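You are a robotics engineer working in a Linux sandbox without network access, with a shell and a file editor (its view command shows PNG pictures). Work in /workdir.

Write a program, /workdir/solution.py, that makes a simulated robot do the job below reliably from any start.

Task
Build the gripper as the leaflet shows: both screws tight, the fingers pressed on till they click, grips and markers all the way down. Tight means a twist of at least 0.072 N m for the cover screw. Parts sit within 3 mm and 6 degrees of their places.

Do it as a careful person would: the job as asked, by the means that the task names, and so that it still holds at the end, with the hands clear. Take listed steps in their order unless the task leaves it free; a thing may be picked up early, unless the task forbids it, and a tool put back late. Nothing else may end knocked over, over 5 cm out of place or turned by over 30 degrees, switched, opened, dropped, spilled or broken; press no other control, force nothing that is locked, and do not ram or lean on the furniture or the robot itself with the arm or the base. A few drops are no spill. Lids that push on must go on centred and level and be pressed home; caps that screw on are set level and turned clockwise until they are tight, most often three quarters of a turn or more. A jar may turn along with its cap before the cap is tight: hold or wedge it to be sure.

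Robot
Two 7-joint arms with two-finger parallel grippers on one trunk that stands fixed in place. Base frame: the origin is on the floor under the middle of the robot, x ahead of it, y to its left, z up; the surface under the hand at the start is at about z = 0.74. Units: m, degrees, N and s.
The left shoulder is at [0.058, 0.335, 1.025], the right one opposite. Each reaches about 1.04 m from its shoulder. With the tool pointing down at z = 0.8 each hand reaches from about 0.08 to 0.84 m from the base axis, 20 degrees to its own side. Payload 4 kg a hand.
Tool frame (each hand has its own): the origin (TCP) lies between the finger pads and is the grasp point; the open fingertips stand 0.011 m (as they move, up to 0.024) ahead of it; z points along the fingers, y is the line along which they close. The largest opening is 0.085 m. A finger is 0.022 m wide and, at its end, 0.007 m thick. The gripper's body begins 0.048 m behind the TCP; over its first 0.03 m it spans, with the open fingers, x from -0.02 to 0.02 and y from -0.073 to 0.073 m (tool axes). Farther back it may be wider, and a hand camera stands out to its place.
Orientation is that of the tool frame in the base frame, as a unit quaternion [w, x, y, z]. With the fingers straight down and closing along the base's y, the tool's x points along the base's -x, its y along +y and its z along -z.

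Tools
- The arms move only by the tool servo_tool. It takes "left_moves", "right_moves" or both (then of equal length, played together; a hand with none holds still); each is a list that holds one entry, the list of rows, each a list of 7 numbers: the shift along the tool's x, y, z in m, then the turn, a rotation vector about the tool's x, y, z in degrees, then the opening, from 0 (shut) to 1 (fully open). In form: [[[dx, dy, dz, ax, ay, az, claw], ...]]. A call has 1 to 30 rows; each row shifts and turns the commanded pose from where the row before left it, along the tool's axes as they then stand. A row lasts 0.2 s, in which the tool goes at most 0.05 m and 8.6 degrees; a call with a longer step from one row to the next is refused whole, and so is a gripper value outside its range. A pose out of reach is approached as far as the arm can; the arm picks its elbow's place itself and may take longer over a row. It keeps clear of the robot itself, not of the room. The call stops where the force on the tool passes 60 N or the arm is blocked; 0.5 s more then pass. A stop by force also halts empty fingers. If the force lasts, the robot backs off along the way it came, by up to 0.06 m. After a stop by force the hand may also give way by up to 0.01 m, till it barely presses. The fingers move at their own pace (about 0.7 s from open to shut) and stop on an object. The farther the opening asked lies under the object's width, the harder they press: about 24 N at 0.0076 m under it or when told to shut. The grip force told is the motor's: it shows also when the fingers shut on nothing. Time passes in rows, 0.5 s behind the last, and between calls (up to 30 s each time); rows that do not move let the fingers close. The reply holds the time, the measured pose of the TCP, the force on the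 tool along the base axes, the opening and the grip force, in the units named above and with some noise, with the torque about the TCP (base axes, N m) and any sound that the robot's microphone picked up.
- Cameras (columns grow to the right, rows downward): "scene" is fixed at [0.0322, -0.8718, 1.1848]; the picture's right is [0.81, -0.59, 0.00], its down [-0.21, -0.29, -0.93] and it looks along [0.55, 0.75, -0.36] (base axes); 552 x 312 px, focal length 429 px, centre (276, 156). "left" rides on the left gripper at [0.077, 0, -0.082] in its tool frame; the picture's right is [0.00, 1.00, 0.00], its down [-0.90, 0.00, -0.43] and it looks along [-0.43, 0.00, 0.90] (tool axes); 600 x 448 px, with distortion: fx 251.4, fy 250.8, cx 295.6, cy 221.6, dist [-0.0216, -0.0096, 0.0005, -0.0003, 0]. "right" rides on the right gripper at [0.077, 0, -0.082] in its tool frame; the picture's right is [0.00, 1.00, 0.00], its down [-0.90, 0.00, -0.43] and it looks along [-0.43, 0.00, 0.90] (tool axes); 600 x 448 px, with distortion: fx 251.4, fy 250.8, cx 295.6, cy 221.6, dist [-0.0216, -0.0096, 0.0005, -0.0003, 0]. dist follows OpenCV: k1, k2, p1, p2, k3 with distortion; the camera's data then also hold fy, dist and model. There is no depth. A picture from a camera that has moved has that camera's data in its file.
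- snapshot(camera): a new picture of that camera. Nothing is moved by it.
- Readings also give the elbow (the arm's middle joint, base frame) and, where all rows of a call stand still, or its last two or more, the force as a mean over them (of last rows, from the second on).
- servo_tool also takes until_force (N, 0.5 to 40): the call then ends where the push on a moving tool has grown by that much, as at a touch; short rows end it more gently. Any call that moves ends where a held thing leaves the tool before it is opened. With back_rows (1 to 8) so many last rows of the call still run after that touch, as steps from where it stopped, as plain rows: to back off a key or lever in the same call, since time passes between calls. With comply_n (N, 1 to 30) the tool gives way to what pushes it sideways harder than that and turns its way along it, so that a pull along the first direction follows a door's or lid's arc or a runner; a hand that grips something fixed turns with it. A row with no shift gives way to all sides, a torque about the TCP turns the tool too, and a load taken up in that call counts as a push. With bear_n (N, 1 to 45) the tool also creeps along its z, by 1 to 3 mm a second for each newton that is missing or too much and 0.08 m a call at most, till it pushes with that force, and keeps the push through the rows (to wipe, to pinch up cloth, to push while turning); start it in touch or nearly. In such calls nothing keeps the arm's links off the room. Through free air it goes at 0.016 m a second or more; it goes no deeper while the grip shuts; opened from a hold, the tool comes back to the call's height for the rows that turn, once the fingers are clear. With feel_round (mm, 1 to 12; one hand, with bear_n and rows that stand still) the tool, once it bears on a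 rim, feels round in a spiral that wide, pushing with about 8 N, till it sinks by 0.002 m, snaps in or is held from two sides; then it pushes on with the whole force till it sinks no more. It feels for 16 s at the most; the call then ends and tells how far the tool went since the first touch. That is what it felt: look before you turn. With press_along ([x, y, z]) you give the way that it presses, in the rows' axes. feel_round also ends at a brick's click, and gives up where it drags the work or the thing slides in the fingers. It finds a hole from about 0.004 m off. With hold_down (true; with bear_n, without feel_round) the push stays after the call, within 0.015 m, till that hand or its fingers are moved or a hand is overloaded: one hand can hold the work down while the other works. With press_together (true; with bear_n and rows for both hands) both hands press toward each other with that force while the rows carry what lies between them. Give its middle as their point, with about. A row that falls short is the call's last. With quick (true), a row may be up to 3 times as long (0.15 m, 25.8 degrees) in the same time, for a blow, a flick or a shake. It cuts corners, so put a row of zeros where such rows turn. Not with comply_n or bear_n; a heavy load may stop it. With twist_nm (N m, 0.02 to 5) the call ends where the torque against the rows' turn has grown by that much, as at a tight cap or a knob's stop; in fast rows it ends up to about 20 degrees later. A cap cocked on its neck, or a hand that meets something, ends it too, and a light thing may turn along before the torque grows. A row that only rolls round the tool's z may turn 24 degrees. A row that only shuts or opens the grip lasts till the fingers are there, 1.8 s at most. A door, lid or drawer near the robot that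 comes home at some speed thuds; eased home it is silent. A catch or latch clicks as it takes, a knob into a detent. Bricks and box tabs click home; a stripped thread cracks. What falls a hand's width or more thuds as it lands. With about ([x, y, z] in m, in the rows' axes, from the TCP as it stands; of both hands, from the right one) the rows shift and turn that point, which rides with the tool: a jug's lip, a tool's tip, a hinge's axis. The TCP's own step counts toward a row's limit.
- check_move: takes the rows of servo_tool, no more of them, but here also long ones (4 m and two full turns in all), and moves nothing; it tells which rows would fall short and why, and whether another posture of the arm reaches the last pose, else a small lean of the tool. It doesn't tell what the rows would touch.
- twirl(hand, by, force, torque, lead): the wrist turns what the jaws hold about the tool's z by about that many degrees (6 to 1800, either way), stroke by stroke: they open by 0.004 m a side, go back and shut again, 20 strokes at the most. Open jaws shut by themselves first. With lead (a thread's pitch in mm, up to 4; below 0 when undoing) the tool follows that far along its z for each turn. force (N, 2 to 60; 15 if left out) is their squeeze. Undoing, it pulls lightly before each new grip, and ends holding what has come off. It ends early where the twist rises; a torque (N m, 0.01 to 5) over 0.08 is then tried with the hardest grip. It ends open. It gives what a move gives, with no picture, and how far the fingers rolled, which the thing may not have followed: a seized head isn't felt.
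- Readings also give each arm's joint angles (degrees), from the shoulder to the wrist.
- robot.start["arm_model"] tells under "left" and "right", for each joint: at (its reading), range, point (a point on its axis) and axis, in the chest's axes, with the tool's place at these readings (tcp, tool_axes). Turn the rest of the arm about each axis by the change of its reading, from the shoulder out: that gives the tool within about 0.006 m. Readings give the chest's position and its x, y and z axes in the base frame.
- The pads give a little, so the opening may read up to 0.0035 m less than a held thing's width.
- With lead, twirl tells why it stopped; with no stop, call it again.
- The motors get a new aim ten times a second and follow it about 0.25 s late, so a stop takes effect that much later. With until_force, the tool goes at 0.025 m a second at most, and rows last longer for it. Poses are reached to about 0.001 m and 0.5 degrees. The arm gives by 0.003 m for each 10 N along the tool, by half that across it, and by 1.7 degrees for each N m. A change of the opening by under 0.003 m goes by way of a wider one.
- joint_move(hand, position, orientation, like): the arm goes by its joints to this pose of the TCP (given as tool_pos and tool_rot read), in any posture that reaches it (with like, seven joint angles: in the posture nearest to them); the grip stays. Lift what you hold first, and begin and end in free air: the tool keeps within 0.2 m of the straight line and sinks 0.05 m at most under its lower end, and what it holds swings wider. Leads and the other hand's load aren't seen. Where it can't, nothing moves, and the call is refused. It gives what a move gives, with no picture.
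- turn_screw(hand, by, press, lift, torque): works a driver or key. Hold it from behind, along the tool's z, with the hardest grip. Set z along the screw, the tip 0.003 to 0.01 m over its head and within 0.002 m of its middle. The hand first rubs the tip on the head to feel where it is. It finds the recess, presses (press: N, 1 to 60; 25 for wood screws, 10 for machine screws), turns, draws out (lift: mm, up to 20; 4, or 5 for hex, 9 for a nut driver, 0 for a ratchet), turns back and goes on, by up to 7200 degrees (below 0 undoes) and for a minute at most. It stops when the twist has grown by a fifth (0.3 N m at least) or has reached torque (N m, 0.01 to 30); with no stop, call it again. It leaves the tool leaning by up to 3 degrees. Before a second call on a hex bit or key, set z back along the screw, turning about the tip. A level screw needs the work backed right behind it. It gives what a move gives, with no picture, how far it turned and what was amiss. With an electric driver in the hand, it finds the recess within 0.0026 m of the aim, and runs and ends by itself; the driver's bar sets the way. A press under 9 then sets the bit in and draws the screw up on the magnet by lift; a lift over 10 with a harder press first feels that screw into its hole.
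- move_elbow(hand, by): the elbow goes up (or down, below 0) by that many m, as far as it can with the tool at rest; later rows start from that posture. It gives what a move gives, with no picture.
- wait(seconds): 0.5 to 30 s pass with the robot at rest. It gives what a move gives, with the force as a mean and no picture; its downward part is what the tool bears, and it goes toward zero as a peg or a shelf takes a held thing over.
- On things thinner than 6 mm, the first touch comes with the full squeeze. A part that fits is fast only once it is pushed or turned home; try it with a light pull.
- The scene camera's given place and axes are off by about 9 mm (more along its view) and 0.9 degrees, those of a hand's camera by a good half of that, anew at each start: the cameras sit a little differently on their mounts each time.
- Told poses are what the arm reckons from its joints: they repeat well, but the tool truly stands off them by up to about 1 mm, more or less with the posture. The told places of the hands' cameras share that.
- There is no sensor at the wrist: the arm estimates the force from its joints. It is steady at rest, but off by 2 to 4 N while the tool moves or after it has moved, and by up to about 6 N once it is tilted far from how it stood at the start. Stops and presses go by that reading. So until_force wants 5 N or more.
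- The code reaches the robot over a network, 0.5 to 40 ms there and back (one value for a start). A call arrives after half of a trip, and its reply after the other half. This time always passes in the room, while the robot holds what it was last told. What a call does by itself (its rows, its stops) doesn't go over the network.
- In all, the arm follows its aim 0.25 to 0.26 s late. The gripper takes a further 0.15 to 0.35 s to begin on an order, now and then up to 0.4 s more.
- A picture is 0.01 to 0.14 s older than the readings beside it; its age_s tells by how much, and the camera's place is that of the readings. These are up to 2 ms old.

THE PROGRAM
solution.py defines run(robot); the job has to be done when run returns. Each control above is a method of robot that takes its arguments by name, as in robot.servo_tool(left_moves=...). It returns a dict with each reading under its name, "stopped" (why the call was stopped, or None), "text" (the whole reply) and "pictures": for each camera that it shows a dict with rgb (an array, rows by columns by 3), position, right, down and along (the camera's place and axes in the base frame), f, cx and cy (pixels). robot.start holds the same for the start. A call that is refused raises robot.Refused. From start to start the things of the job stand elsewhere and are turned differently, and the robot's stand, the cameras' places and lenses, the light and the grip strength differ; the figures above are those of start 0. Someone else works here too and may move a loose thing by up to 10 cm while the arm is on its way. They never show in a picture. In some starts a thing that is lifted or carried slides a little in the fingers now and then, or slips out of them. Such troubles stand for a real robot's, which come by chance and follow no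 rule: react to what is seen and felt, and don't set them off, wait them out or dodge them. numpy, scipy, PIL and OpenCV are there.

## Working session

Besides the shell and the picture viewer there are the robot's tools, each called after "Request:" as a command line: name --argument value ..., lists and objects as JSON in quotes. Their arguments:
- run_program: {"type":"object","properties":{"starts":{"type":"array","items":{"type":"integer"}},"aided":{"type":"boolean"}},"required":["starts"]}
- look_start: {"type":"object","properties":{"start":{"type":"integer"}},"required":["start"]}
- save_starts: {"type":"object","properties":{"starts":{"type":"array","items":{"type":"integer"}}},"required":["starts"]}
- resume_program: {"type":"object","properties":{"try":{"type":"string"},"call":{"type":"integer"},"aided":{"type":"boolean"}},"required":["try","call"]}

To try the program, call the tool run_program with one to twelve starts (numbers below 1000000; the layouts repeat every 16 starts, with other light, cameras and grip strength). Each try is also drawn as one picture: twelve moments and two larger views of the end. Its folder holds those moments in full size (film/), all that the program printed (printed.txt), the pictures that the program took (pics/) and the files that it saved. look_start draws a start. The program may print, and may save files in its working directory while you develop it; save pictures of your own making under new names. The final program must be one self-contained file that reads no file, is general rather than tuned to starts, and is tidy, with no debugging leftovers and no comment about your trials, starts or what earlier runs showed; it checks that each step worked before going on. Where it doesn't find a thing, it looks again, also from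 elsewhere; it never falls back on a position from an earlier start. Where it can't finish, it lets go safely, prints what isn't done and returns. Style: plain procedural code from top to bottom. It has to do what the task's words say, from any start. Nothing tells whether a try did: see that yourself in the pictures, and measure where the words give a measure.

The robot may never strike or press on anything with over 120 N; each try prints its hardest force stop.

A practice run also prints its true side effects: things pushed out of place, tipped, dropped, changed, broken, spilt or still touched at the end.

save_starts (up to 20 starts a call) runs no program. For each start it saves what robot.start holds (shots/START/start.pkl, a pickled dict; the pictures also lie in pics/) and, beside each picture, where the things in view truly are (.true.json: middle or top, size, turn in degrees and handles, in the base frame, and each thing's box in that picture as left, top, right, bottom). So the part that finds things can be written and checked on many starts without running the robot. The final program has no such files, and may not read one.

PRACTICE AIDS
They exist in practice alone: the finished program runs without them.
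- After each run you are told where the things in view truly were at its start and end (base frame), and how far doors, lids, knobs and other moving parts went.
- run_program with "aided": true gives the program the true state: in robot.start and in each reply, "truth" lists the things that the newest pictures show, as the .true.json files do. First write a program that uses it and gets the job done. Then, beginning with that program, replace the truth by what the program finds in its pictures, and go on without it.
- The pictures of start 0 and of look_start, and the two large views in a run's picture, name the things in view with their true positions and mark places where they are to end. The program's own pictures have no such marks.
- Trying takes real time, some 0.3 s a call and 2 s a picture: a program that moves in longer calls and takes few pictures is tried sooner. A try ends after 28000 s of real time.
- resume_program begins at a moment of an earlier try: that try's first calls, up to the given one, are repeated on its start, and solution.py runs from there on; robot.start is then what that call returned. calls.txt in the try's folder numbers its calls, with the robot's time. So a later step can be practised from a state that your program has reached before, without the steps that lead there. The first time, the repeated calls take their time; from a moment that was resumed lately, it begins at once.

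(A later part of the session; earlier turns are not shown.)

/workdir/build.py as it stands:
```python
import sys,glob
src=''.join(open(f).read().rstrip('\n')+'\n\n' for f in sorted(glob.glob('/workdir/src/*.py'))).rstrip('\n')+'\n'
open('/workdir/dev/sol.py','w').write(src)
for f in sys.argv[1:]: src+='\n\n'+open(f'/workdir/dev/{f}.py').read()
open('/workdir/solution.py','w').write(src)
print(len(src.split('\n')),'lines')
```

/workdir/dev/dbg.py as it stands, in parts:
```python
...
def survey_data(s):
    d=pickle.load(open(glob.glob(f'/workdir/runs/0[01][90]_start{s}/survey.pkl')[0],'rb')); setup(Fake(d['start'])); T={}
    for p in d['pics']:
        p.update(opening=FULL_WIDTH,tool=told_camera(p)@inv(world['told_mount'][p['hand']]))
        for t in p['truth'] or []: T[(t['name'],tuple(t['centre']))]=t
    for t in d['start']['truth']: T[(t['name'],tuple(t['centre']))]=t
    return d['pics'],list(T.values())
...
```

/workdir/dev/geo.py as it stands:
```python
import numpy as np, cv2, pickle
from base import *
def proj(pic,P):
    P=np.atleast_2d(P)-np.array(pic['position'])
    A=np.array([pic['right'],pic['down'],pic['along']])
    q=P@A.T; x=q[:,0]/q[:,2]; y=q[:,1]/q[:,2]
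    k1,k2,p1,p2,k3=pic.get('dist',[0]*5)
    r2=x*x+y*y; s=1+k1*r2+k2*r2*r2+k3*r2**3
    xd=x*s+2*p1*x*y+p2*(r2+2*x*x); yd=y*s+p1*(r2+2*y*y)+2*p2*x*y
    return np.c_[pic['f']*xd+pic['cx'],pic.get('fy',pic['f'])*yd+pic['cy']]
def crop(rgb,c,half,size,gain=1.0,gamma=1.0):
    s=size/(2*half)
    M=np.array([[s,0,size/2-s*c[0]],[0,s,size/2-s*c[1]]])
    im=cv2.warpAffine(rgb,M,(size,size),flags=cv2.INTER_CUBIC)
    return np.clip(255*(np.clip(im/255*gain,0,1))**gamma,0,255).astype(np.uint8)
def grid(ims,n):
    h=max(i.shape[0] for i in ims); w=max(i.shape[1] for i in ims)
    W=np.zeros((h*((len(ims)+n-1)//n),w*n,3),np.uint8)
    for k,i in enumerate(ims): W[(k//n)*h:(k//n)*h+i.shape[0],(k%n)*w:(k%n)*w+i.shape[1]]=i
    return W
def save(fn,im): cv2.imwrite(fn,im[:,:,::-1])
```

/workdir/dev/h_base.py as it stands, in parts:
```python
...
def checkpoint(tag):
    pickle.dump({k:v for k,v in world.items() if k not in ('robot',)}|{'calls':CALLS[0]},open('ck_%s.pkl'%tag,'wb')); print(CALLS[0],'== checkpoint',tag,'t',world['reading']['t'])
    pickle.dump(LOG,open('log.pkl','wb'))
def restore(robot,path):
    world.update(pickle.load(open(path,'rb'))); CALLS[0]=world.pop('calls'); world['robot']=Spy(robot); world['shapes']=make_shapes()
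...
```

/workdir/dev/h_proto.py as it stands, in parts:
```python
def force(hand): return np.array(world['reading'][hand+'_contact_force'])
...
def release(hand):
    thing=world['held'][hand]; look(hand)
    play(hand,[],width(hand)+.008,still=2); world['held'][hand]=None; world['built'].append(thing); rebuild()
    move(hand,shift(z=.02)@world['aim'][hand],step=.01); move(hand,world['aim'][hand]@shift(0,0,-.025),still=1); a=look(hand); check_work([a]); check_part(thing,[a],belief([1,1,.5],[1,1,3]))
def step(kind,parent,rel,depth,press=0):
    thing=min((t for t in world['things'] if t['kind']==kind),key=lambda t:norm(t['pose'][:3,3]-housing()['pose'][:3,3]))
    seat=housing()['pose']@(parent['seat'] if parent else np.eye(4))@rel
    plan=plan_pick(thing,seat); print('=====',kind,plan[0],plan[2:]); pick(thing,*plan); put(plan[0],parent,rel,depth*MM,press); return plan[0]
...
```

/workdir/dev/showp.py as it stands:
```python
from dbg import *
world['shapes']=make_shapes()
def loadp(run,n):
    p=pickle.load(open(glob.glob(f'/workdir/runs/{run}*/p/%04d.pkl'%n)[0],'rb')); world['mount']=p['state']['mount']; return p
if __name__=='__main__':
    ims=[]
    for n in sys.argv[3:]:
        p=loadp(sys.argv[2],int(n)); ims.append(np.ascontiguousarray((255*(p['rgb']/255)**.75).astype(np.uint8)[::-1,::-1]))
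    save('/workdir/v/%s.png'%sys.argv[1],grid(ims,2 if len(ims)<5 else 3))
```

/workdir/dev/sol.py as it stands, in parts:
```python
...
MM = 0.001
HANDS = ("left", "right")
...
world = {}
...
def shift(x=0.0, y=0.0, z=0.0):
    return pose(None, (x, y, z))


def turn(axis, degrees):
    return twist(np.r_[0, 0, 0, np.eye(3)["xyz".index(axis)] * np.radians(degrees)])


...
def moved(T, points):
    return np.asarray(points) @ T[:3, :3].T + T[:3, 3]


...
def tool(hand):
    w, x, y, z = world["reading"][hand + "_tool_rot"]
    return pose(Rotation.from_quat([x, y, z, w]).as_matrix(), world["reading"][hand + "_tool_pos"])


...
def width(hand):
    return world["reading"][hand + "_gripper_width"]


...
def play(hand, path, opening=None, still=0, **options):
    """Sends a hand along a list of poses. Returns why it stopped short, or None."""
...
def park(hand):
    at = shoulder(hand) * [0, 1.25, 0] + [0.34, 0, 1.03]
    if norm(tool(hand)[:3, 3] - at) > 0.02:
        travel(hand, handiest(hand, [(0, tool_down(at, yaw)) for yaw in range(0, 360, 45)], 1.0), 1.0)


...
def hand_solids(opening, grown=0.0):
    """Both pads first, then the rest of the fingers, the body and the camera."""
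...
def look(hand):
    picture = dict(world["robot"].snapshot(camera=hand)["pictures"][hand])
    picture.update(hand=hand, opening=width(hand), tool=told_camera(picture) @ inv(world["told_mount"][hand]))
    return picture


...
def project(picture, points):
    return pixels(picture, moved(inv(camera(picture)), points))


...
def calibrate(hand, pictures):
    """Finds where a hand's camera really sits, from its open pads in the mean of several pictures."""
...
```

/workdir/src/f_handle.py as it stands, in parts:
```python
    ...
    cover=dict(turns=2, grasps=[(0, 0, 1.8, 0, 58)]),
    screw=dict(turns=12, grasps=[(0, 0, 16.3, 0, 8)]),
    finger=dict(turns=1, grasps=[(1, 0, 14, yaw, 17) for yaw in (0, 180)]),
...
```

```bash
cd /workdir && cat > dev/h_x1.py <<'E'
def tr(name):
    return [(t['centre'],t['yaw'],t['tilt']) for t in TRUTH['now'] if t['name']==name]
def run(robot):
    restore(robot,'/workdir/runs/012_start4/ck_screw_in.pkl'); hd='right'
    play(hd,[],.015,still=2); play(hd,[],0,still=3); z0=tool(hd)[2,3]; f0=force(hd)[2]; print(z0,width(hd),world['reading'][hd+'_grasp_force'])
    out=[]
    for k in range(20):
        play(hd,[world['aim'][hd]@shift(z=.0013)],still=3); out.append('%.1f/%.1f'%((z0-tool(hd)[2,3])*1e3,world['reading'][hd+'_mean force'][2]-f0))
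    print(out,world['reading'][hd+'_grasp_force'],width(hd),tr('cover screw'),tr('gripper housing')); look(hd)
E
python build.py h_base h_proto h_x1
```

```text
921 lines
```

Request:
resume_program --try "012_start4" --call 197 --aided true

```text
start 4: the program ran to its end; ended at 299 s after 23 calls; force stops 0; side effects: gr screw0 is still touched; picture: runs/018_start4/film.png
truly, at the start (base frame, m): gripper housing middle [0.45, -0.001, 0.766], turned 18.0 degrees; servo middle [0.453, -0.114, 0.762], turned -145.0 degrees; pinion middle [0.397, -0.099, 0.743], turned 73.0 degrees; jaw rack middle [0.675, 0.029, 0.757], turned -53.0 degrees; jaw rack middle [0.591, 0.005, 0.757], turned 88.0 degrees; slotted cover middle [0.672, 0.15, 0.744], turned 165.0 degrees; finger grip middle [0.45, 0.339, 0.752], turned 113.0 degrees; finger marker middle [0.563, -0.063, 0.749], turned -87.0 degrees; finger grip middle [0.384, 0.285, 0.75], turned 59.0 degrees; finger marker middle [0.754, -0.038, 0.749], turned -13.0 degrees; cover screw middle [0.582, -0.221, 0.75], turned 54.0 degrees; cover screw middle [0.554, -0.361, 0.75], turned 151.0 degrees; gripper finger middle [0.712, -0.109, 0.767], turned 42.0 degrees; gripper finger middle [0.566, 0.305, 0.767], turned -165.0 degrees; cross screwdriver middle [0.709, -0.275, 0.755], turned 170.0 degrees; rover battery middle [0.509, -0.48, 0.753], turned -90.0 degrees
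truly, at the end (base frame, m): gripper housing middle [0.451, 0.0, 0.766], turned 18.0 degrees; servo middle [0.451, 0.0, 0.77], turned -162.0 degrees; jaw rack middle [0.455, 0.008, 0.799], turned -163.0 degrees; jaw rack middle [0.444, -0.008, 0.799], turned 18.0 degrees; slotted cover middle [0.45, -0.001, 0.797], turned -163.0 degrees; finger grip middle [0.45, 0.339, 0.752], turned 113.0 degrees; finger marker middle [0.563, -0.063, 0.749], turned -87.0 degrees; finger grip middle [0.384, 0.285, 0.75], turned 59.0 degrees; finger marker middle [0.754, -0.038, 0.749], turned -13.0 degrees; cover screw middle [0.393, -0.018, 0.798], turned 105.0 degrees; gripper finger middle [0.712, -0.109, 0.767], turned 42.0 degrees; gripper finger middle [0.566, 0.305, 0.767], turned -165.0 degrees; cross screwdriver middle [0.709, -0.275, 0.755], turned 170.0 degrees
0.8301 0.0089 36.8
['0.3/2.2', '0.8/3.7', '1.5/5.5', '1.5/8.4', '1.6/10.5', '1.7/12.6', '1.8/14.8', '2.0/18.9', '2.1/20.7', '2.2/22.7', '2.3/24.2', '2.5/26.0', '2.7/27.9', '3.4/29.6', '3.5/32.1', '3.6/34.3', '3.7/38.0', '3.7/39.7', '3.7/42.3', '3.7/43.9'] 36.7 0.0092 [([0.393, -0.018, 0.798], 105.0, 2)] [([0.451, 0.0, 0.766], 18.0, 2)]
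```

```bash
cd /workdir
sed -i 's/(0, 0, 16.3, 0, 8)/(0, 0, 16.3, 0, 8.9)/' src/f_handle.py
cat > dev/h_x1.py <<'E'
def tr(name):
    return [(t['centre'],t['yaw'],t['tilt'],t['foot_top_z']) for t in TRUTH['now'] if t['name']==name]
def run(robot):
    restore(robot,'/workdir/runs/011_start4/ck_cover.pkl')
    racks=[t for t in world['built'] if t['kind']=='rack']; fingers=[]
    for k,r in enumerate(racks):
        hd=step('finger',r,shift(z=19.4*MM),14.5,25); release(hd); fingers.append(world['built'][-1]); print(tr('gripper finger')); checkpoint('finger%d'%k)
    for k,f in enumerate(fingers):
        hd=step('grip',f,shift(2.23*MM,0,36*MM),18.5,15); release(hd); print(tr('finger grip')); checkpoint('grip%d'%k)
    for k,f in enumerate(fingers):
        hd=step('marker',f,shift(-21.1*MM,0,13.6*MM)@turn('z',180*k),9,15); release(hd); print(tr('finger marker')); checkpoint('marker%d'%k)
    park(hd)
E
python build.py h_base h_proto h_x1
```

```text
924 lines
```

Request:
resume_program --try "011_start4" --call 171 --aided true

```text
start 4: the program crashed; ended at 424 s after 146 calls; force stops 0; side effects: none; picture: runs/019_start4/film.png
truly, at the start (base frame, m): gripper housing middle [0.45, -0.001, 0.766], turned 18.0 degrees; servo middle [0.453, -0.114, 0.762], turned -145.0 degrees; pinion middle [0.397, -0.099, 0.743], turned 73.0 degrees; jaw rack middle [0.675, 0.029, 0.757], turned -53.0 degrees; jaw rack middle [0.591, 0.005, 0.757], turned 88.0 degrees; slotted cover middle [0.672, 0.15, 0.744], turned 165.0 degrees; finger grip middle [0.45, 0.339, 0.752], turned 113.0 degrees; finger marker middle [0.563, -0.063, 0.749], turned -87.0 degrees; finger grip middle [0.384, 0.285, 0.75], turned 59.0 degrees; finger marker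 middle [0.754, -0.038, 0.749], turned -13.0 degrees; cover screw middle [0.582, -0.221, 0.75], turned 54.0 degrees; cover screw middle [0.554, -0.361, 0.75], turned 151.0 degrees; gripper finger middle [0.712, -0.109, 0.767], turned 42.0 degrees; gripper finger middle [0.566, 0.305, 0.767], turned -165.0 degrees; cross screwdriver middle [0.709, -0.275, 0.755], turned 170.0 degrees; rover battery middle [0.509, -0.48, 0.753], turned -90.0 degrees
truly, at the end (base frame, m): gripper housing middle [0.45, -0.001, 0.766], turned 18.0 degrees; servo middle [0.45, -0.001, 0.77], turned -161.0 degrees; jaw rack middle [0.446, -0.009, 0.799], turned 18.0 degrees; slotted cover middle [0.449, -0.002, 0.797], turned -162.0 degrees; finger grip middle [0.482, 0.008, 0.85], turned -163.0 degrees; finger marker middle [0.397, -0.019, 0.825], turned 19.0 degrees; finger grip middle [0.419, -0.012, 0.85], turned 17.0 degrees; finger marker middle [0.754, -0.038, 0.749], turned -13.0 degrees; cover screw middle [0.582, -0.221, 0.75], turned 54.0 degrees; cover screw middle [0.554, -0.361, 0.75], turned 151.0 degrees; gripper finger middle [0.407, -0.016, 0.829], turned 20.0 degrees; gripper finger middle [0.494, 0.012, 0.829], turned -164.0 degrees; rover battery middle [0.509, -0.48, 0.753], turned -90.0 degrees; gear motor middle [0.509, -0.591, 0.751], turned 90.0 degrees; rover wheel middle [0.596, -0.591, 0.772], turned 0.0 degrees; rover deck middle [0.649, -0.455, 0.748], turned -90.0 degrees
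rker sup 0.46 d 0.92 -0.07 -0.04 0.03 3.96 0.16 | at -0.15 -0.07 30.30 -179.79 0.01 5.57
301 work housing sup 0.69 d -0.09 -0.38 0.73 -0.06 -0.07 0.23 | at 449.30 -2.19 740.88 0.25 0.08 17.49
301 part finger sup 0.71 d -0.30 0.02 0.00 -0.14 0.04 0.19 | at -34.58 -0.27 61.51 -0.42 -0.61 1.60
304 hold marker sup 0.75 d 1.14 0.03 -0.13 -0.13 3.32 0.31 | at 1.00 -0.04 30.17 179.66 0.46 -10.78
304 work housing sup 0.69 d -0.12 0.07 0.01 -0.04 -0.02 0.03 | at 449.16 -2.15 740.89 0.22 0.05 17.53
304 part finger sup 0.78 d 0.07 -0.11 0.02 -0.02 0.07 0.06 | at -34.51 -0.38 61.52 -0.45 -0.53 1.66
310 entry -0.29 0.09 9.47 -0.22 -0.12 0.26 [-0.1  0.1 -1.5]
311    > stopped in row 8 (left hand): the force on the tool changed by as much as was asked; the commanded pose now lies on the row's line, as far along as the tool got
311 down stopped in row 8 (left hand): the force on the tool changed by as much as was asked; the commanded pose now lies on the row's line, as far along as the tool got 0.12 -0.47 6.36 -0.22 -0.12 0.26 [0.6 0.7 1.8]
312    > stopped in row 10 (left hand): the force on the tool changed by as much as was asked; the commanded pose now lies on the row's line, as far along as the tool got
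312 press stopped in row 10 (left hand): the force on the tool changed by as much as was asked; the commanded pose now lies on the row's line, as far along as the tool got 0.27 -0.54 6.25 -0.16 -0.48 0.37 [0.9 0.4 1.8] 0.018
317 work housing sup 0.72 d 0.19 -0.41 -0.60 -0.02 -0.01 0.31 | at 449.47 -2.49 740.28 0.21 0.04 17.84
317 part marker sup 0.88 d 0.46 -0.10 -0.13 0.22 0.16 -0.04 | at -55.26 -0.99 74.80 -0.22 -0.37 1.62
[([0.397, -0.019, 0.825], 19.0, 0, [0.816, 0.834]), ([0.754, -0.038, 0.749], -13.0, 0, [0.74, 0.758])]
317 == checkpoint marker0 t 424.4
Traceback (most recent call last):
  File "solution.py", line 922, in run
    hd=step('marker',f,shift(-21.1*MM,0,13.6*MM)@turn('z',180*k),9,15); release(hd); print(tr('finger marker')); checkpoint('marker%d'%k)
  File "solution.py", line 897, in step
    plan=plan_pick(thing,seat); print('=====',kind,plan[0],plan[2:]); pick(thing,*plan); put(plan[0],parent,rel,depth*MM,press); return plan[0]
                                                   ~~~~^^^
TypeError: 'NoneType' object is not subscriptable
```

```bash
cd /workdir && sed -i 's/stopped in row \([0-9]*\) ([a-z]* hand): the force on the tool changed.*as the tool got/STOP\1/' runs/019_start4/printed.txt && grep -v '> STOP' runs/019_start4/printed.txt | grep -v 'work housing' | cut -c1-190 | head -70; cd dev; ls ../runs/019_start4/p | tr '\n' ' '
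```

```text
===== finger right (0.017, 0.039)
174 relocate finger sup 0.71 d 0.16 0.74 -0.84 -0.31 -0.15 -0.54 | at 719.58 -101.18 739.16 -0.24 -0.26 41.46
177 between finger sup 0.76 d -0.19 0.01 -0.12 0.08 -0.14 0.10 | at 719.43 -101.31 739.04 -0.11 -0.37 41.56
181 width 0.0173 0.017
184 hold finger sup 0.59 d -1.24 0.16 0.10 -0.26 -0.08 0.43 | at -1.90 0.16 38.46 179.29 0.93 -0.21
184 part rack sup 0.43 d 0.09 0.14 0.00 0.01 0.02 0.74 | at -36.51 0.70 42.29 0.74 -0.49 0.64
187 hold finger sup 0.68 d 0.49 0.11 0.14 -0.09 1.13 -0.63 | at -1.42 0.26 38.60 179.20 -0.04 -1.97
187 part rack sup 0.50 d 0.34 0.09 -0.00 -0.22 -0.34 1.33 | at -36.17 0.79 42.28 0.53 -0.82 1.97
188 entry 0.06 -0.08 16.01 -0.13 0.11 -0.07 [-1.4  1.4  1.1]
189    > heard: snap
189 down None 0.24 -0.02 0.19 -0.40 -0.08 -0.19 [ 0.5 -2.7  4.1]
190 press None 0.33 0.78 -0.54 -0.70 -0.49 -0.30 [-4.4 -6.1 20.9] 0.0173
195 part finger sup 0.78 d 0.41 -0.47 -0.37 -1.09 -0.39 -1.49 | at -36.03 0.13 61.30 -0.58 -1.20 0.49
[([0.404, -0.015, 0.827], 19.0, 2, [0.8, 0.855]), ([0.566, 0.305, 0.767], -165.0, 0, [0.74, 0.794])]
195 == checkpoint finger0 t 269.4
===== finger left (0.017, 0.039)
198 relocate finger sup 0.73 d 0.05 0.72 -0.79 -0.01 0.16 0.58 | at 555.80 301.52 739.21 0.23 0.04 -164.42
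201 between finger sup 0.81 d 0.08 -0.06 0.64 0.01 0.04 -0.12 | at 555.71 301.56 739.85 0.29 0.03 -164.54
208 width 0.0168 0.017
211 hold finger sup 0.88 d 0.08 -0.01 0.09 -0.17 0.37 -0.10 | at -1.22 -0.01 38.06 179.98 0.10 -1.20
211 part rack sup 0.60 d -0.09 0.30 -0.00 -0.22 -0.01 -0.48 | at 35.87 0.05 42.59 0.03 -0.51 179.48
214 hold finger sup 0.84 d 0.02 -0.07 0.06 0.03 0.08 0.18 | at -1.20 -0.07 38.12 -179.99 -0.38 1.32
214 part rack sup 0.77 d 0.18 0.04 0.01 -0.11 -0.33 -0.50 | at 36.05 0.09 42.59 -0.49 -0.34 178.98
220 entry 0.24 -0.44 16.37 -0.06 -0.12 0.18 [ 0.4  0.8 -2.3]
221 down None -0.66 -0.41 0.47 0.07 -0.02 0.18 [-0.5 -0.4  5. ]
222    > heard: snap
222 press None -0.76 0.06 -0.33 0.05 -0.13 0.06 [-3.4  3.3 19.3] 0.0168
227 part finger sup 0.91 d -0.22 0.18 0.01 -0.22 0.22 -0.00 | at 35.71 0.19 62.00 -0.16 0.01 178.98
[([0.406, -0.015, 0.829], 19.0, 0, [0.802, 0.856]), ([0.493, 0.013, 0.829], -163.0, 0, [0.802, 0.856])]
227 == checkpoint finger1 t 311.0
===== grip left (0.02, 0.041999999999999996)
229 relocate grip sup 0.76 d -0.20 0.23 0.04 -0.19 -1.13 1.20 | at 383.70 284.95 738.04 0.41 -1.13 60.20
232 between grip sup 0.84 d 0.14 0.09 -0.43 0.26 0.90 -1.24 | at 383.69 285.12 737.61 0.18 -0.17 58.96
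239 width 0.0199 0.02
242 hold grip sup 0.89 d -0.40 -0.07 -0.36 -0.13 0.36 0.23 | at 0.64 -0.07 30.93 0.55 -179.46 0.27
242 part finger sup 0.59 d 1.62 -0.27 0.08 -0.15 -0.34 1.54 | at -34.42 -0.14 61.38 -0.72 -1.55 2.03
245 hold grip sup 0.92 d 0.23 -0.00 -0.33 -0.12 0.12 -0.38 | at 0.86 -0.07 30.59 -0.04 -179.34 0.46
245 part finger sup 0.75 d 0.14 -0.15 0.12 0.42 0.91 -0.62 | at -34.27 -0.29 61.51 -0.29 -0.64 1.41
251 entry -0.14 0.31 20.10 -0.00 -0.03 -0.05 [ 0.   0.1 -0.9]
252 down None -0.76 -0.14 0.00 -0.12 -0.01 -0.05 [-1.1  1.7  5.5]
253 press STOP11 -0.62 -0.12 0.00 -0.27 -0.21 -0.18 [-0.4  0.6  1. ] 0.0199
258 part grip sup 0.65 d 0.51 -0.15 -0.04 -0.03 0.95 -0.74 | at -31.94 -0.20 97.48 -0.31 0.31 0.67
[([0.45, 0.339, 0.752], 113.0, 0, [0.74, 0.764]), ([0.419, -0.011, 0.85], 19.0, 0, [0.838, 0.862])]
258 == checkpoint grip0 t 348.4
===== grip left (0.02, 0.041999999999999996)
260 relocate grip sup 0.81 d -0.01 0.84 -0.89 -0.19 -0.42 -0.31 | at 449.23 338.66 739.11 0.29 -0.45 112.69
263 between grip sup 0.86 d 0.07 0.05 0.13 0.05 0.65 0.09 | at 449.16 338.70 739.24 -0.32 0.02 112.78
270 width 0.0199 0.02
273 hold grip sup 0.83 d -0.30 -0.04 -0.37 -0.09 -0.66 0.45 | at -0.24 -0.04 30.18 -0.41 179.60 0.33
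273 part finger sup 0.81 d -0.42 0.02 0.01 -0.03 -0.12 -0.02 | at 35.29 0.21 62.01 -0.34 0.05 178.96
276 hold grip sup 0.79 d 0.36 -0.02 -0.45 -0.04 0.02 -0.11 | at 0.12 -0.06 29.73 -0.24 179.62 0.27
276 part finger sup 0.83 d 0.18 0.10 -0.02 0.03 0.02 -0.12 | at 35.47 0.31 61.99 -0.31 0.01 178.84
279 entry -0.06 0.03 20.20 -0.03 0.12 0.43 [-0.2 -1.3 -1.6]
280 down STOP9 -0.30 0.37 15.40 -0.16 0.02 0.43 [-1.   1.3  0.8]
281 press STOP26 -0.51 0.67 -0.30 -0.16 0.02 -0.04 [0.  2.1 2.2] 0.0199
286 part grip sup 0.82 d -0.19 -0.57 -0.52 0.05 0.25 1.06 | at 32.93 -0.21 97.46 0.09 -0.07 179.90
[([0.482, 0.008, 0.85], -163.0, 0, [0.838, 0.862]), ([0.419, -0.011, 0.85], 19.0, 0, [0.838, 0.862])]
286 == checkpoint grip1 t 386.1
===== marker left (0.018000000000000002, 0.04)
288 relocate marker sup 0.95 d 0.76 -0.69 0.06 -0.24 -0.34 0.68 | at 562.36 -63.80 740.06 -0.45 -0.09 -86.32
291 between marker sup 0.91 d -0.22 -0.05 -0.20 0.16 0.11 -0.11 | at 562.29 -63.59 739.85 -0.24 -0.12 -86.43
298 width 0.018 0.018
301 hold marker sup 0.46 d 0.92 -0.07 -0.04 0.03 3.96 0.16 | at -0.15 -0.07 30.30 -179.79 0.01 5.57
301 part finger sup 0.71 d -0.30 0.02 0.00 -0.14 0.04 0.19 | at -34.58 -0.27 61.51 -0.42 -0.61 1.60
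304 hold marker sup 0.75 d 1.14 0.03 -0.13 -0.13 3.32 0.31 | at 1.00 -0.04 30.17 179.66 0.46 -10.78
304 part finger sup 0.78 d 0.07 -0.11 0.02 -0.02 0.07 0.06 | at -34.51 -0.38 61.52 -0.45 -0.53 1.66
310 entry -0.29 0.09 9.47 -0.22 -0.12 0.26 [-0.1  0.1 -1.5]
311 down STOP8 0.12 -0.47 6.36 -0.22 -0.12 0.26 [0.6 0.7 1.8]
312 press STOP10 0.27 -0.54 6.25 -0.16 -0.48 0.37 [0.9 0.4 1.8] 0.018
317 part marker sup 0.88 d 0.46 -0.10 -0.13 0.22 0.16 -0.04 | at -55.26 -0.99 74.80 -0.22 -0.37 1.62
0174.pkl 0177.pkl 0184.pkl 0187.pkl 0191.pkl 0195.pkl 0198.pkl 0201.pkl 0211.pkl 0214.pkl 0223.pkl 0227.pkl 0229.pkl 0232.pkl 0242.pkl 0245.pkl 0254.pkl 0258.pkl 0260.pkl 0263.pkl 0273.pkl 0276.pkl 0282.pkl 0286.pkl 0288.pkl 0291.pkl 0301.pkl 0304.pkl 0313.pkl 0317.pkl 
```

View /workdir/runs/019_start4/film.png

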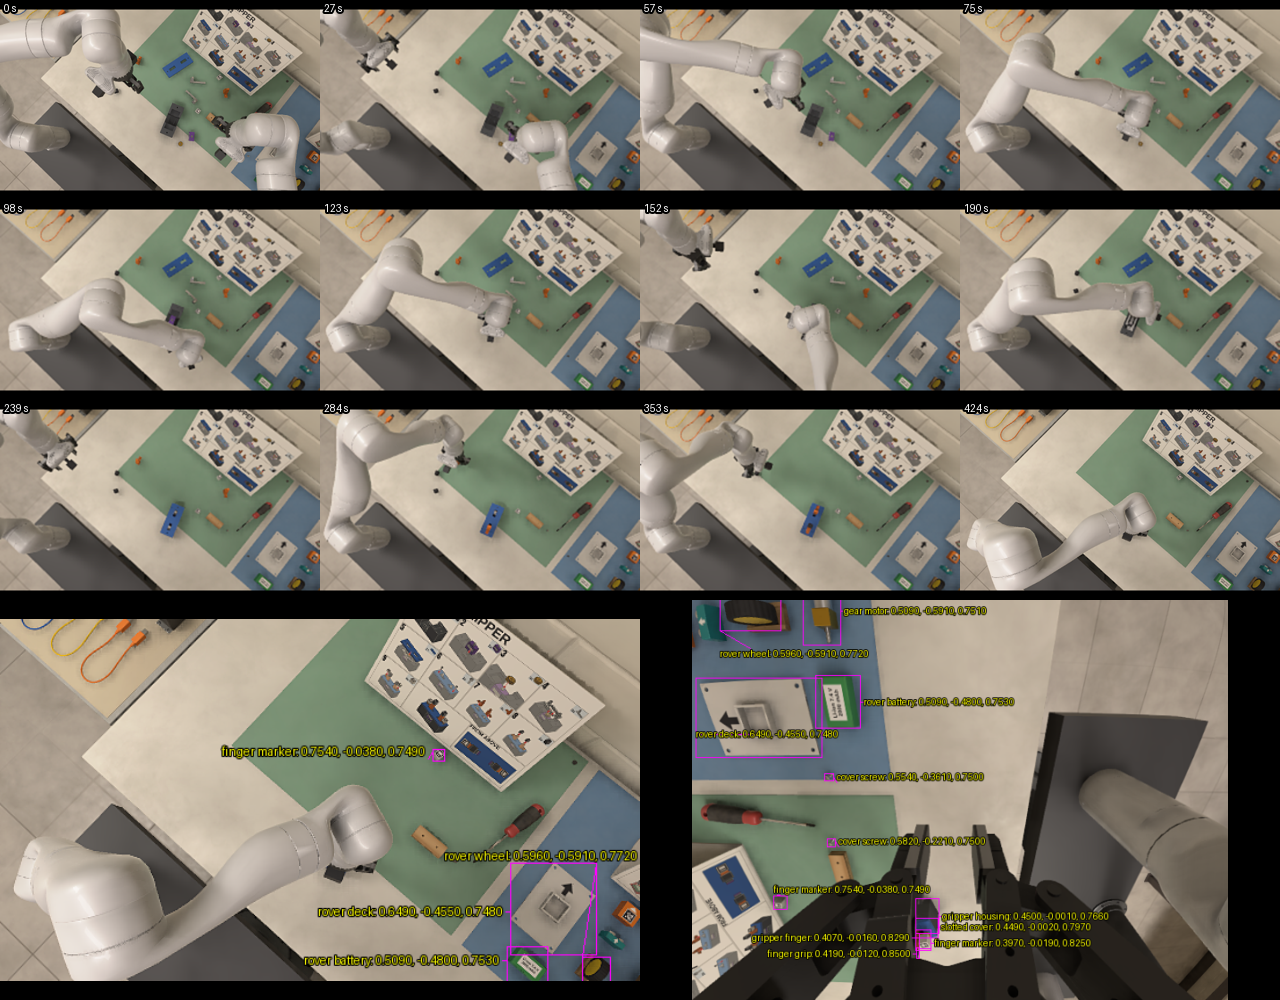

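```bash
cd /workdir/dev && python showp.py a 019 291 301 304 313 317 282
```

```text
(no output)
```

View /workdir/v/a.png

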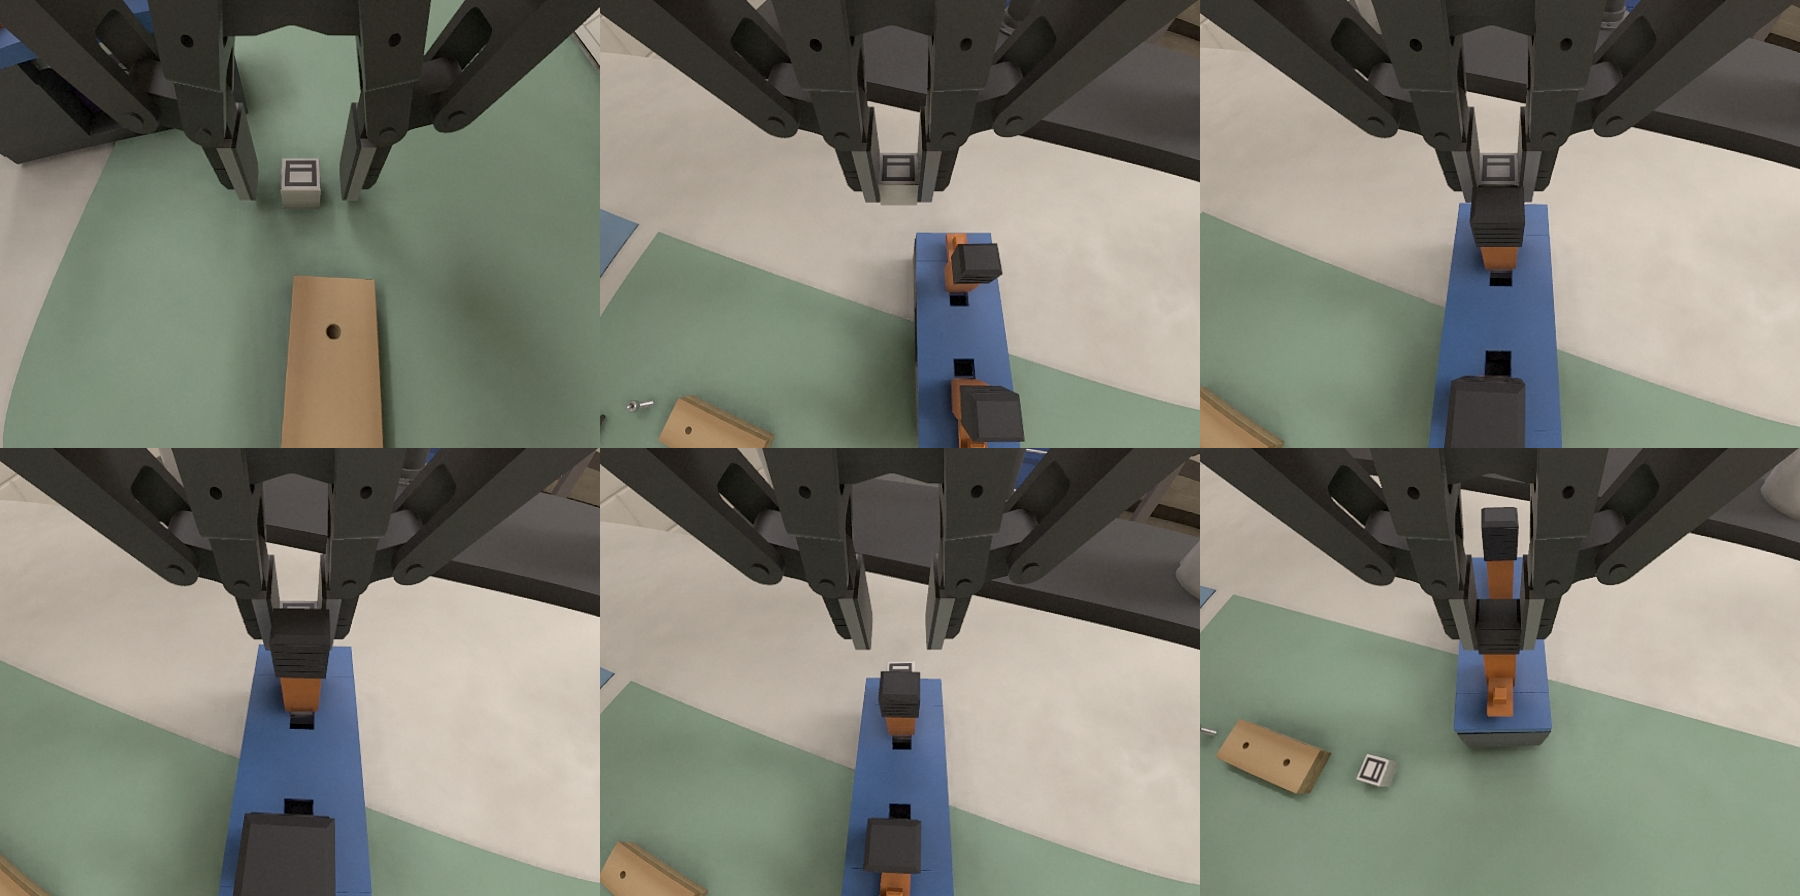

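```bash
cd /workdir
cd dev && cat > s1.py <<'E'
from dbg import *
for s in range(16):
    pics,T=survey_data(s)
    print(s,[(t['name'][:9],np.round(t['centre'],2).tolist(),t['yaw']) for t in T if t['name'] in('leaflet','cross screwdriver','gripper housing','rover battery')])
print({t['name']:t['size'] for t in T})
pics,T=survey_data(5)
save('../v/a.png',grid([np.ascontiguousarray(p['rgb'][::-1,::-1]) for p in pics],3))
E
python s1.py
```

```text
0 [('gripper h', [0.38, -0.02, 0.76], 112.0), ('cross scr', [0.64, -0.45, 0.76], 177.0), ('rover bat', [0.51, -0.68, 0.75], -90.0), ('leaflet', [0.87, -0.18, 0.87], -90.0)]
1 [('gripper h', [0.5, -0.16, 0.77], 170.0), ('rover bat', [0.56, -0.63, 0.75], -90.0), ('cross scr', [0.74, -0.44, 0.76], -156.0), ('leaflet', [0.92, -0.16, 0.87], -91.0)]
2 [('gripper h', [0.62, -0.11, 0.77], 5.0), ('rover bat', [0.51, -0.58, 0.75], -90.0), ('cross scr', [0.63, -0.38, 0.76], 178.0), ('leaflet', [0.87, -0.09, 0.87], -88.0)]
3 [('gripper h', [0.6, -0.08, 0.77], -96.0), ('rover bat', [0.51, -0.58, 0.75], -90.0), ('cross scr', [0.67, -0.4, 0.76], 163.0), ('leaflet', [0.85, -0.07, 0.87], -89.0)]
4 [('gripper h', [0.45, -0.0, 0.77], 18.0), ('rover bat', [0.51, -0.48, 0.75], -90.0), ('cross scr', [0.71, -0.28, 0.76], 170.0), ('leaflet', [0.88, 0.0, 0.87], -90.0)]
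5 [('gripper h', [0.56, -0.16, 0.77], 90.0), ('rover bat', [0.56, -0.63, 0.75], -90.0), ('cross scr', [0.72, -0.43, 0.76], 166.0), ('leaflet', [0.93, -0.14, 0.87], -90.0)]
6 [('gripper h', [0.59, -0.07, 0.77], -175.0), ('cross scr', [0.67, -0.43, 0.76], -167.0), ('rover bat', [0.51, -0.63, 0.75], -90.0), ('leaflet', [0.87, -0.14, 0.87], -91.0)]
7 [('gripper h', [0.68, -0.23, 0.77], 13.0), ('cross scr', [0.61, -0.51, 0.76], 175.0), ('rover bat', [0.51, -0.68, 0.75], -90.0), ('leaflet', [0.88, -0.2, 0.87], -90.0)]
8 [('gripper h', [0.73, -0.09, 0.77], 0.0), ('rover bat', [0.56, -0.58, 0.75], -90.0), ('cross scr', [0.67, -0.41, 0.76], 163.0), ('leaflet', [0.93, -0.1, 0.87], -90.0)]
9 [('gripper h', [0.39, 0.06, 0.76], 42.0), ('rover bat', [0.56, -0.53, 0.75], -90.0), ('cross scr', [0.7, -0.34, 0.76], 175.0), ('leaflet', [0.9, -0.05, 0.87], -90.0)]
10 [('gripper h', [0.5, -0.09, 0.77], 66.0), ('rover bat', [0.51, -0.58, 0.75], -90.0), ('cross scr', [0.74, -0.36, 0.76], 167.0), ('leaflet', [0.88, -0.1, 0.87], -90.0)]
11 [('gripper h', [0.6, -0.18, 0.77], -87.0), ('rover bat', [0.51, -0.68, 0.75], -90.0), ('cross scr', [0.73, -0.47, 0.76], -169.0), ('leaflet', [0.88, -0.2, 0.87], -90.0)]
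12 [('gripper h', [0.46, -0.0, 0.77], -109.0), ('cross scr', [0.63, -0.42, 0.76], -156.0), ('rover bat', [0.51, -0.68, 0.75], -90.0), ('leaflet', [0.86, -0.14, 0.87], -92.0)]
13 [('gripper h', [0.67, -0.07, 0.77], -67.0), ('rover bat', [0.56, -0.53, 0.75], -90.0), ('cross scr', [0.66, -0.3, 0.76], 174.0), ('leaflet', [0.92, -0.04, 0.87], -91.0)]
14 [('gripper h', [0.67, -0.05, 0.77], 55.0), ('rover bat', [0.51, -0.58, 0.75], -90.0), ('cross scr', [0.73, -0.36, 0.76], 170.0), ('leaflet', [0.88, -0.1, 0.87], -90.0)]
15 [('gripper h', [0.46, -0.2, 0.77], 175.0), ('rover bat', [0.56, -0.63, 0.75], -90.0), ('cross scr', [0.78, -0.42, 0.76], 170.0), ('leaflet', [0.9, -0.15, 0.87], -84.0)]
{'gripper housing': [0.142, 0.058, 0.053], 'servo': [0.04, 0.022, 0.044], 'pinion': [0.024, 0.024, 0.01], 'jaw rack': [0.072, 0.026, 0.034], 'slotted cover': [0.142, 0.058, 0.008], 'finger grip': [0.016, 0.02, 0.024], 'finger marker': [0.018, 0.018, 0.018], 'cover screw': [0.009, 0.009, 0.02], 'gripper finger': [0.038, 0.017, 0.054], 'rover battery': [0.07, 0.04, 0.026], 'rover deck': [0.116, 0.168, 0.017], 'cross screwdriver': [0.204, 0.034, 0.031], 'leaflet': [0.42, 0.193, 0.265]}
```

View /workdir/v/a.png

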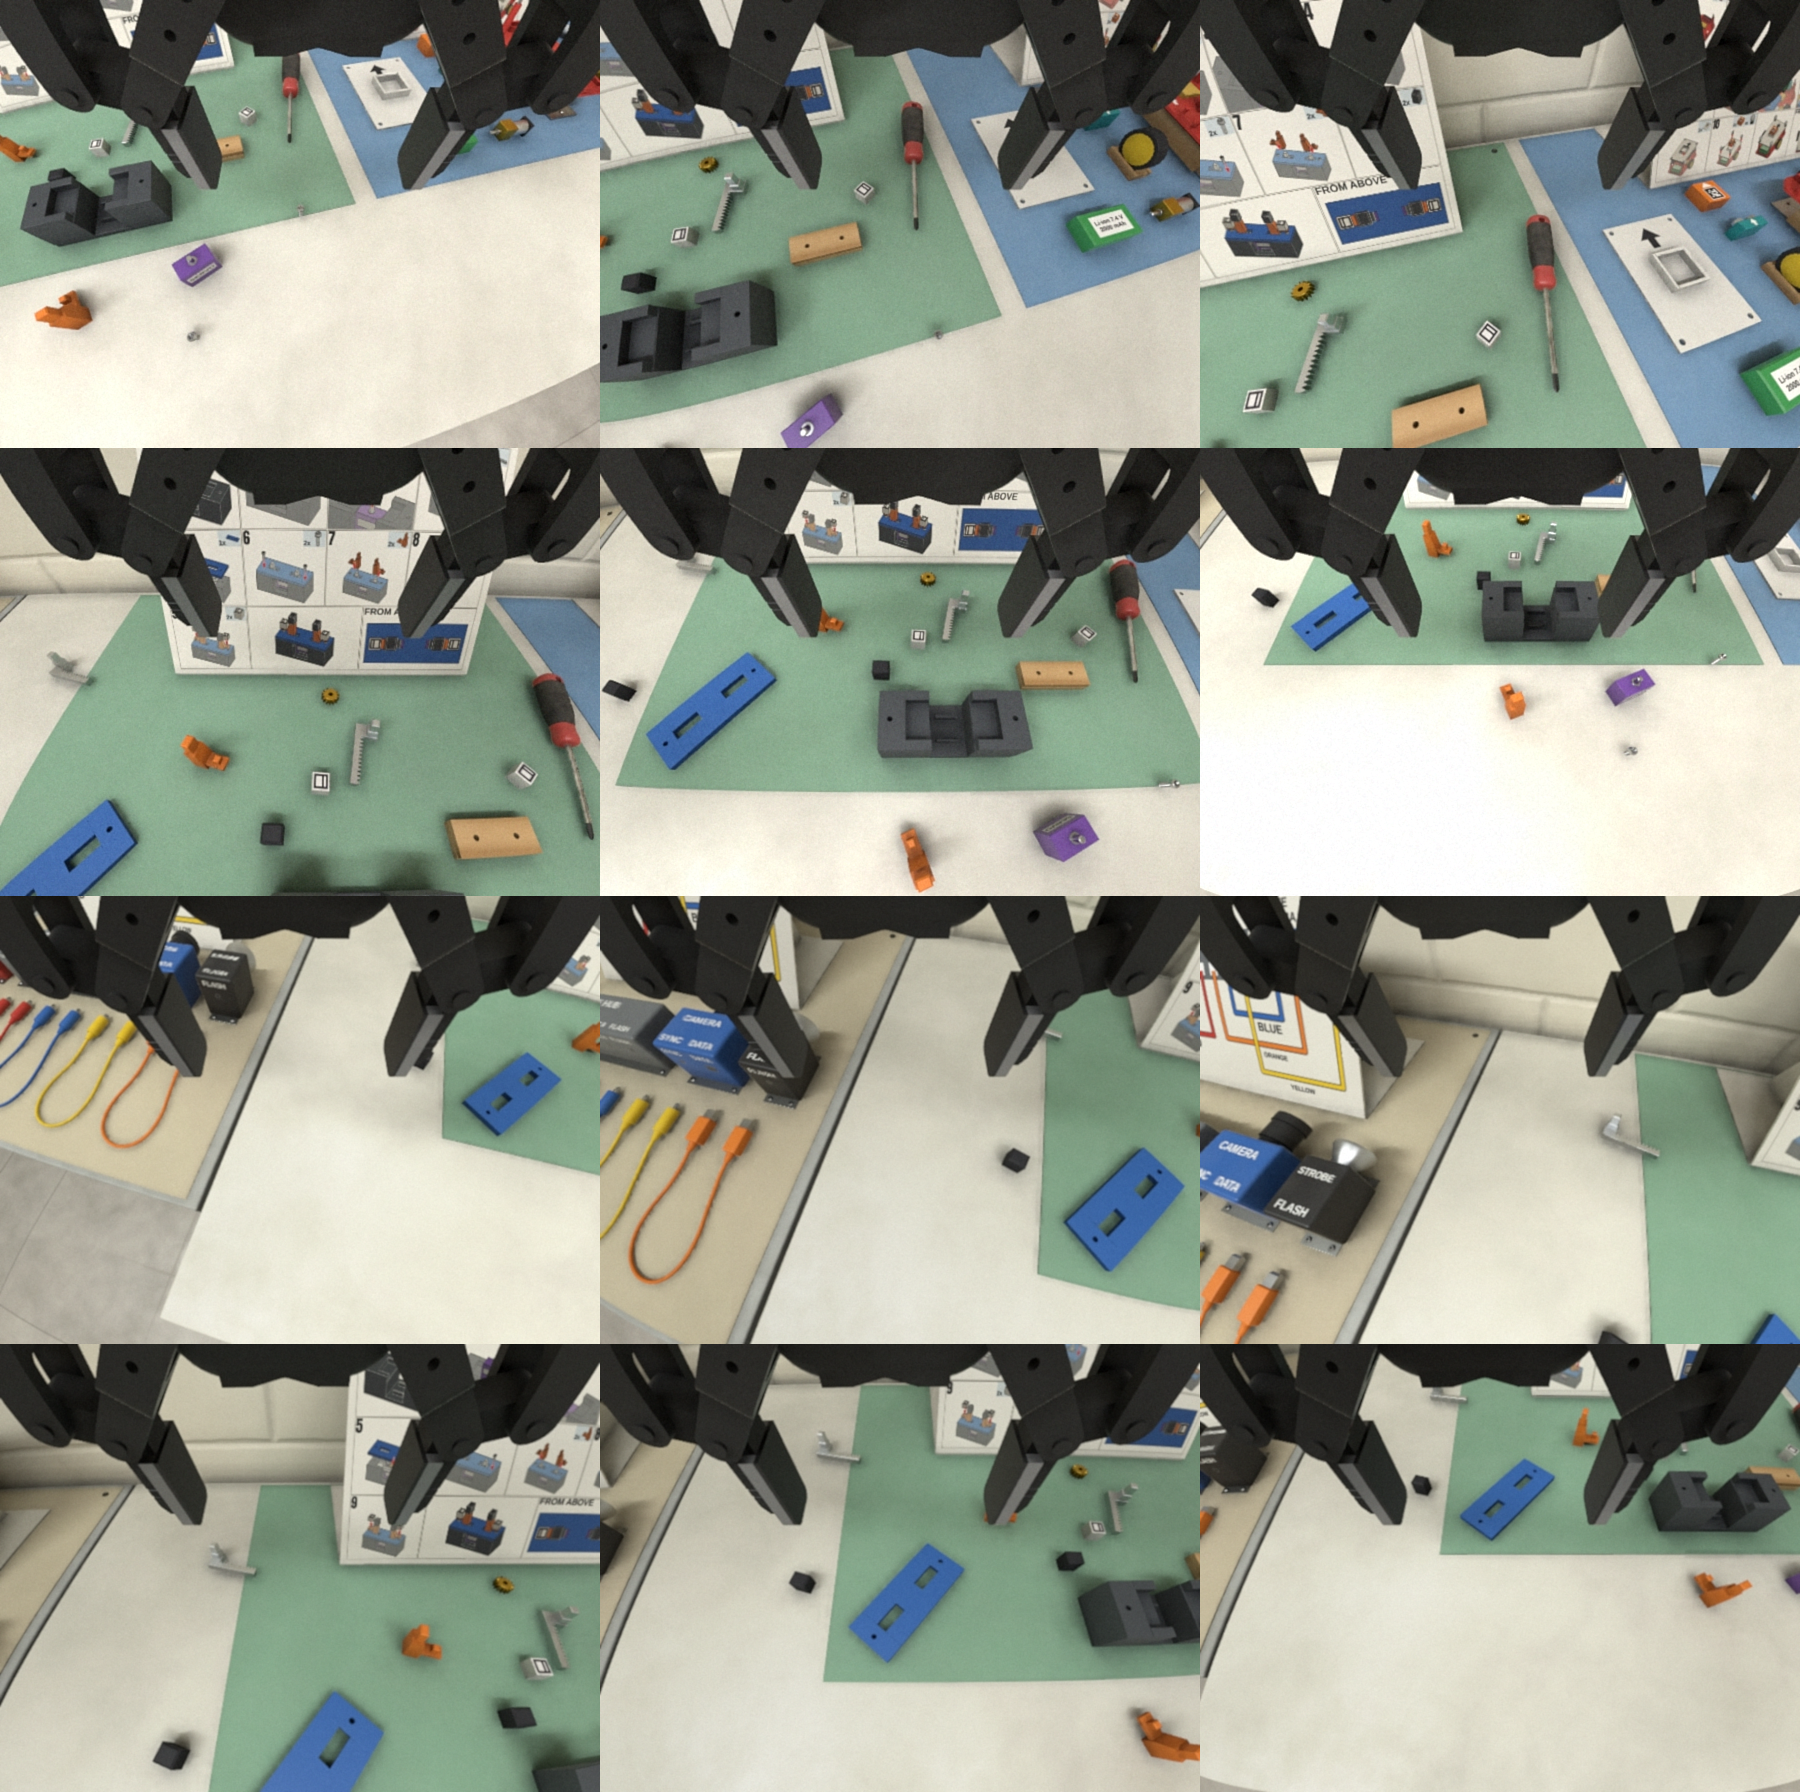

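```bash
cd /workdir/dev && cat > s2.py <<'E'
from dbg import *
import os
def cal(s):
    pics,T=survey_data(s); f=f'cal{s}.pkl'
    if os.path.exists(f): world['mount']=pickle.load(open(f,'rb'))
    else:
        for h in HANDS: calibrate(h,[p for p in pics if p['hand']==h])
        pickle.dump(world['mount'],open(f,'wb'))
    return pics,T
def outline(picture,solids,T,image,value=1):
    for solid in solids:
        cv2.fillConvexPoly(image,cv2.convexHull(np.round(project(picture,moved(T,solid))*8).astype(np.int32)),value,shift=3)
    return image
def cutout(picture):
    """2 unknown,1 thing,0 ground"""
    image=cv2.GaussianBlur(picture['rgb'].astype(np.float32),(0,0),1.0)
    du,dv=(cv2.Sobel(image,cv2.CV_32F,k,1-k)/8 for k in (1,0))
    slope=np.sqrt((du**2+dv**2).sum(2))/(image.mean(2)/255+.25)
    hand=outline(picture,hand_solids(picture['opening'],2.0)[:-1],picture['tool'],np.zeros(slope.shape,np.uint8))>0
    noise=np.median(slope[~hand]); thr=max(5.0,3*noise)
    calm=((slope<thr)&~hand).astype(np.uint8)
    n,lab,st,cen=cv2.connectedComponentsWithStats(calm,connectivity=4)
    col=np.array([np.bincount(lab.ravel(),image[...,k].ravel(),n) for k in range(3)]).T/st[:,4:5]
    area=st[:,4]
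    sat=1-col.min(1)/col.max(1)
    big=(area>1500)&(sat<.52)&(col.mean(1)>.42*np.percentile(image[~hand].mean(1),70)); big[0]=False
    out=np.where(big[lab],0,1).astype(np.uint8); out[hand]=2
    return out,noise
if __name__=='__main__':
    s=int(sys.argv[1]); pics,T=cal(s); ims=[]
    for p in pics:
        m,nz=cutout(p); print(round(float(nz),2),end=' ')
        im=p['rgb'].copy(); im[m==0]=im[m==0]*.3+np.array([0,0,150]); im[m==2]=(90,0,0); ims.append(cv2.resize(np.ascontiguousarray(im[::-1,::-1]),None,fx=.75,fy=.75,interpolation=cv2.INTER_AREA))
    save('../v/a.png',grid(ims,3))
E
python -c "
from s2 import *
for s in range(16):
    pics,T=cal(s); print(s,[round(float(cutout(pics[k])[1]),2) for k in (0,4,7,10)],[int(pics[k]['rgb'][300:].mean()) for k in (0,4,7,10)])
"; python s2.py 5
```

```text
0 [1.31, 1.68, 1.78, 1.73] [71, 81, 97, 82]
1 [1.58, 2.04, 1.68, 1.66] [62, 68, 88, 80]
2 [1.53, 2.09, 1.01, 0.84] [88, 109, 101, 101]
3 [1.81, 2.52, 1.84, 1.79] [87, 98, 103, 106]
4 [1.04, 1.5, 1.04, 1.29] [78, 94, 74, 74]
5 [1.41, 1.91, 1.23, 1.14] [89, 91, 90, 88]
6 [0.91, 1.28, 1.61, 1.63] [77, 92, 107, 100]
7 [1.26, 1.61, 1.41, 1.24] [72, 104, 104, 95]
8 [1.3, 1.67, 0.86, 0.94] [81, 94, 159, 149]
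9 [0.93, 1.22, 1.04, 1.08] [88, 99, 77, 75]
10 [0.83, 1.22, 0.91, 0.85] [78, 83, 112, 132]
11 [1.64, 1.98, 1.58, 1.37] [75, 90, 98, 100]
12 [0.93, 1.48, 1.88, 1.93] [77, 88, 109, 95]
13 [1.71, 2.15, 0.96, 0.97] [76, 99, 101, 92]
14 [1.76, 2.26, 1.18, 1.11] [90, 98, 105, 91]
15 [0.92, 1.25, 1.56, 1.46] [79, 92, 90, 88]
1.41 2.12 2.82 2.31 1.91 0.98 1.04 1.23 1.63 1.44 1.14 0.95 
```

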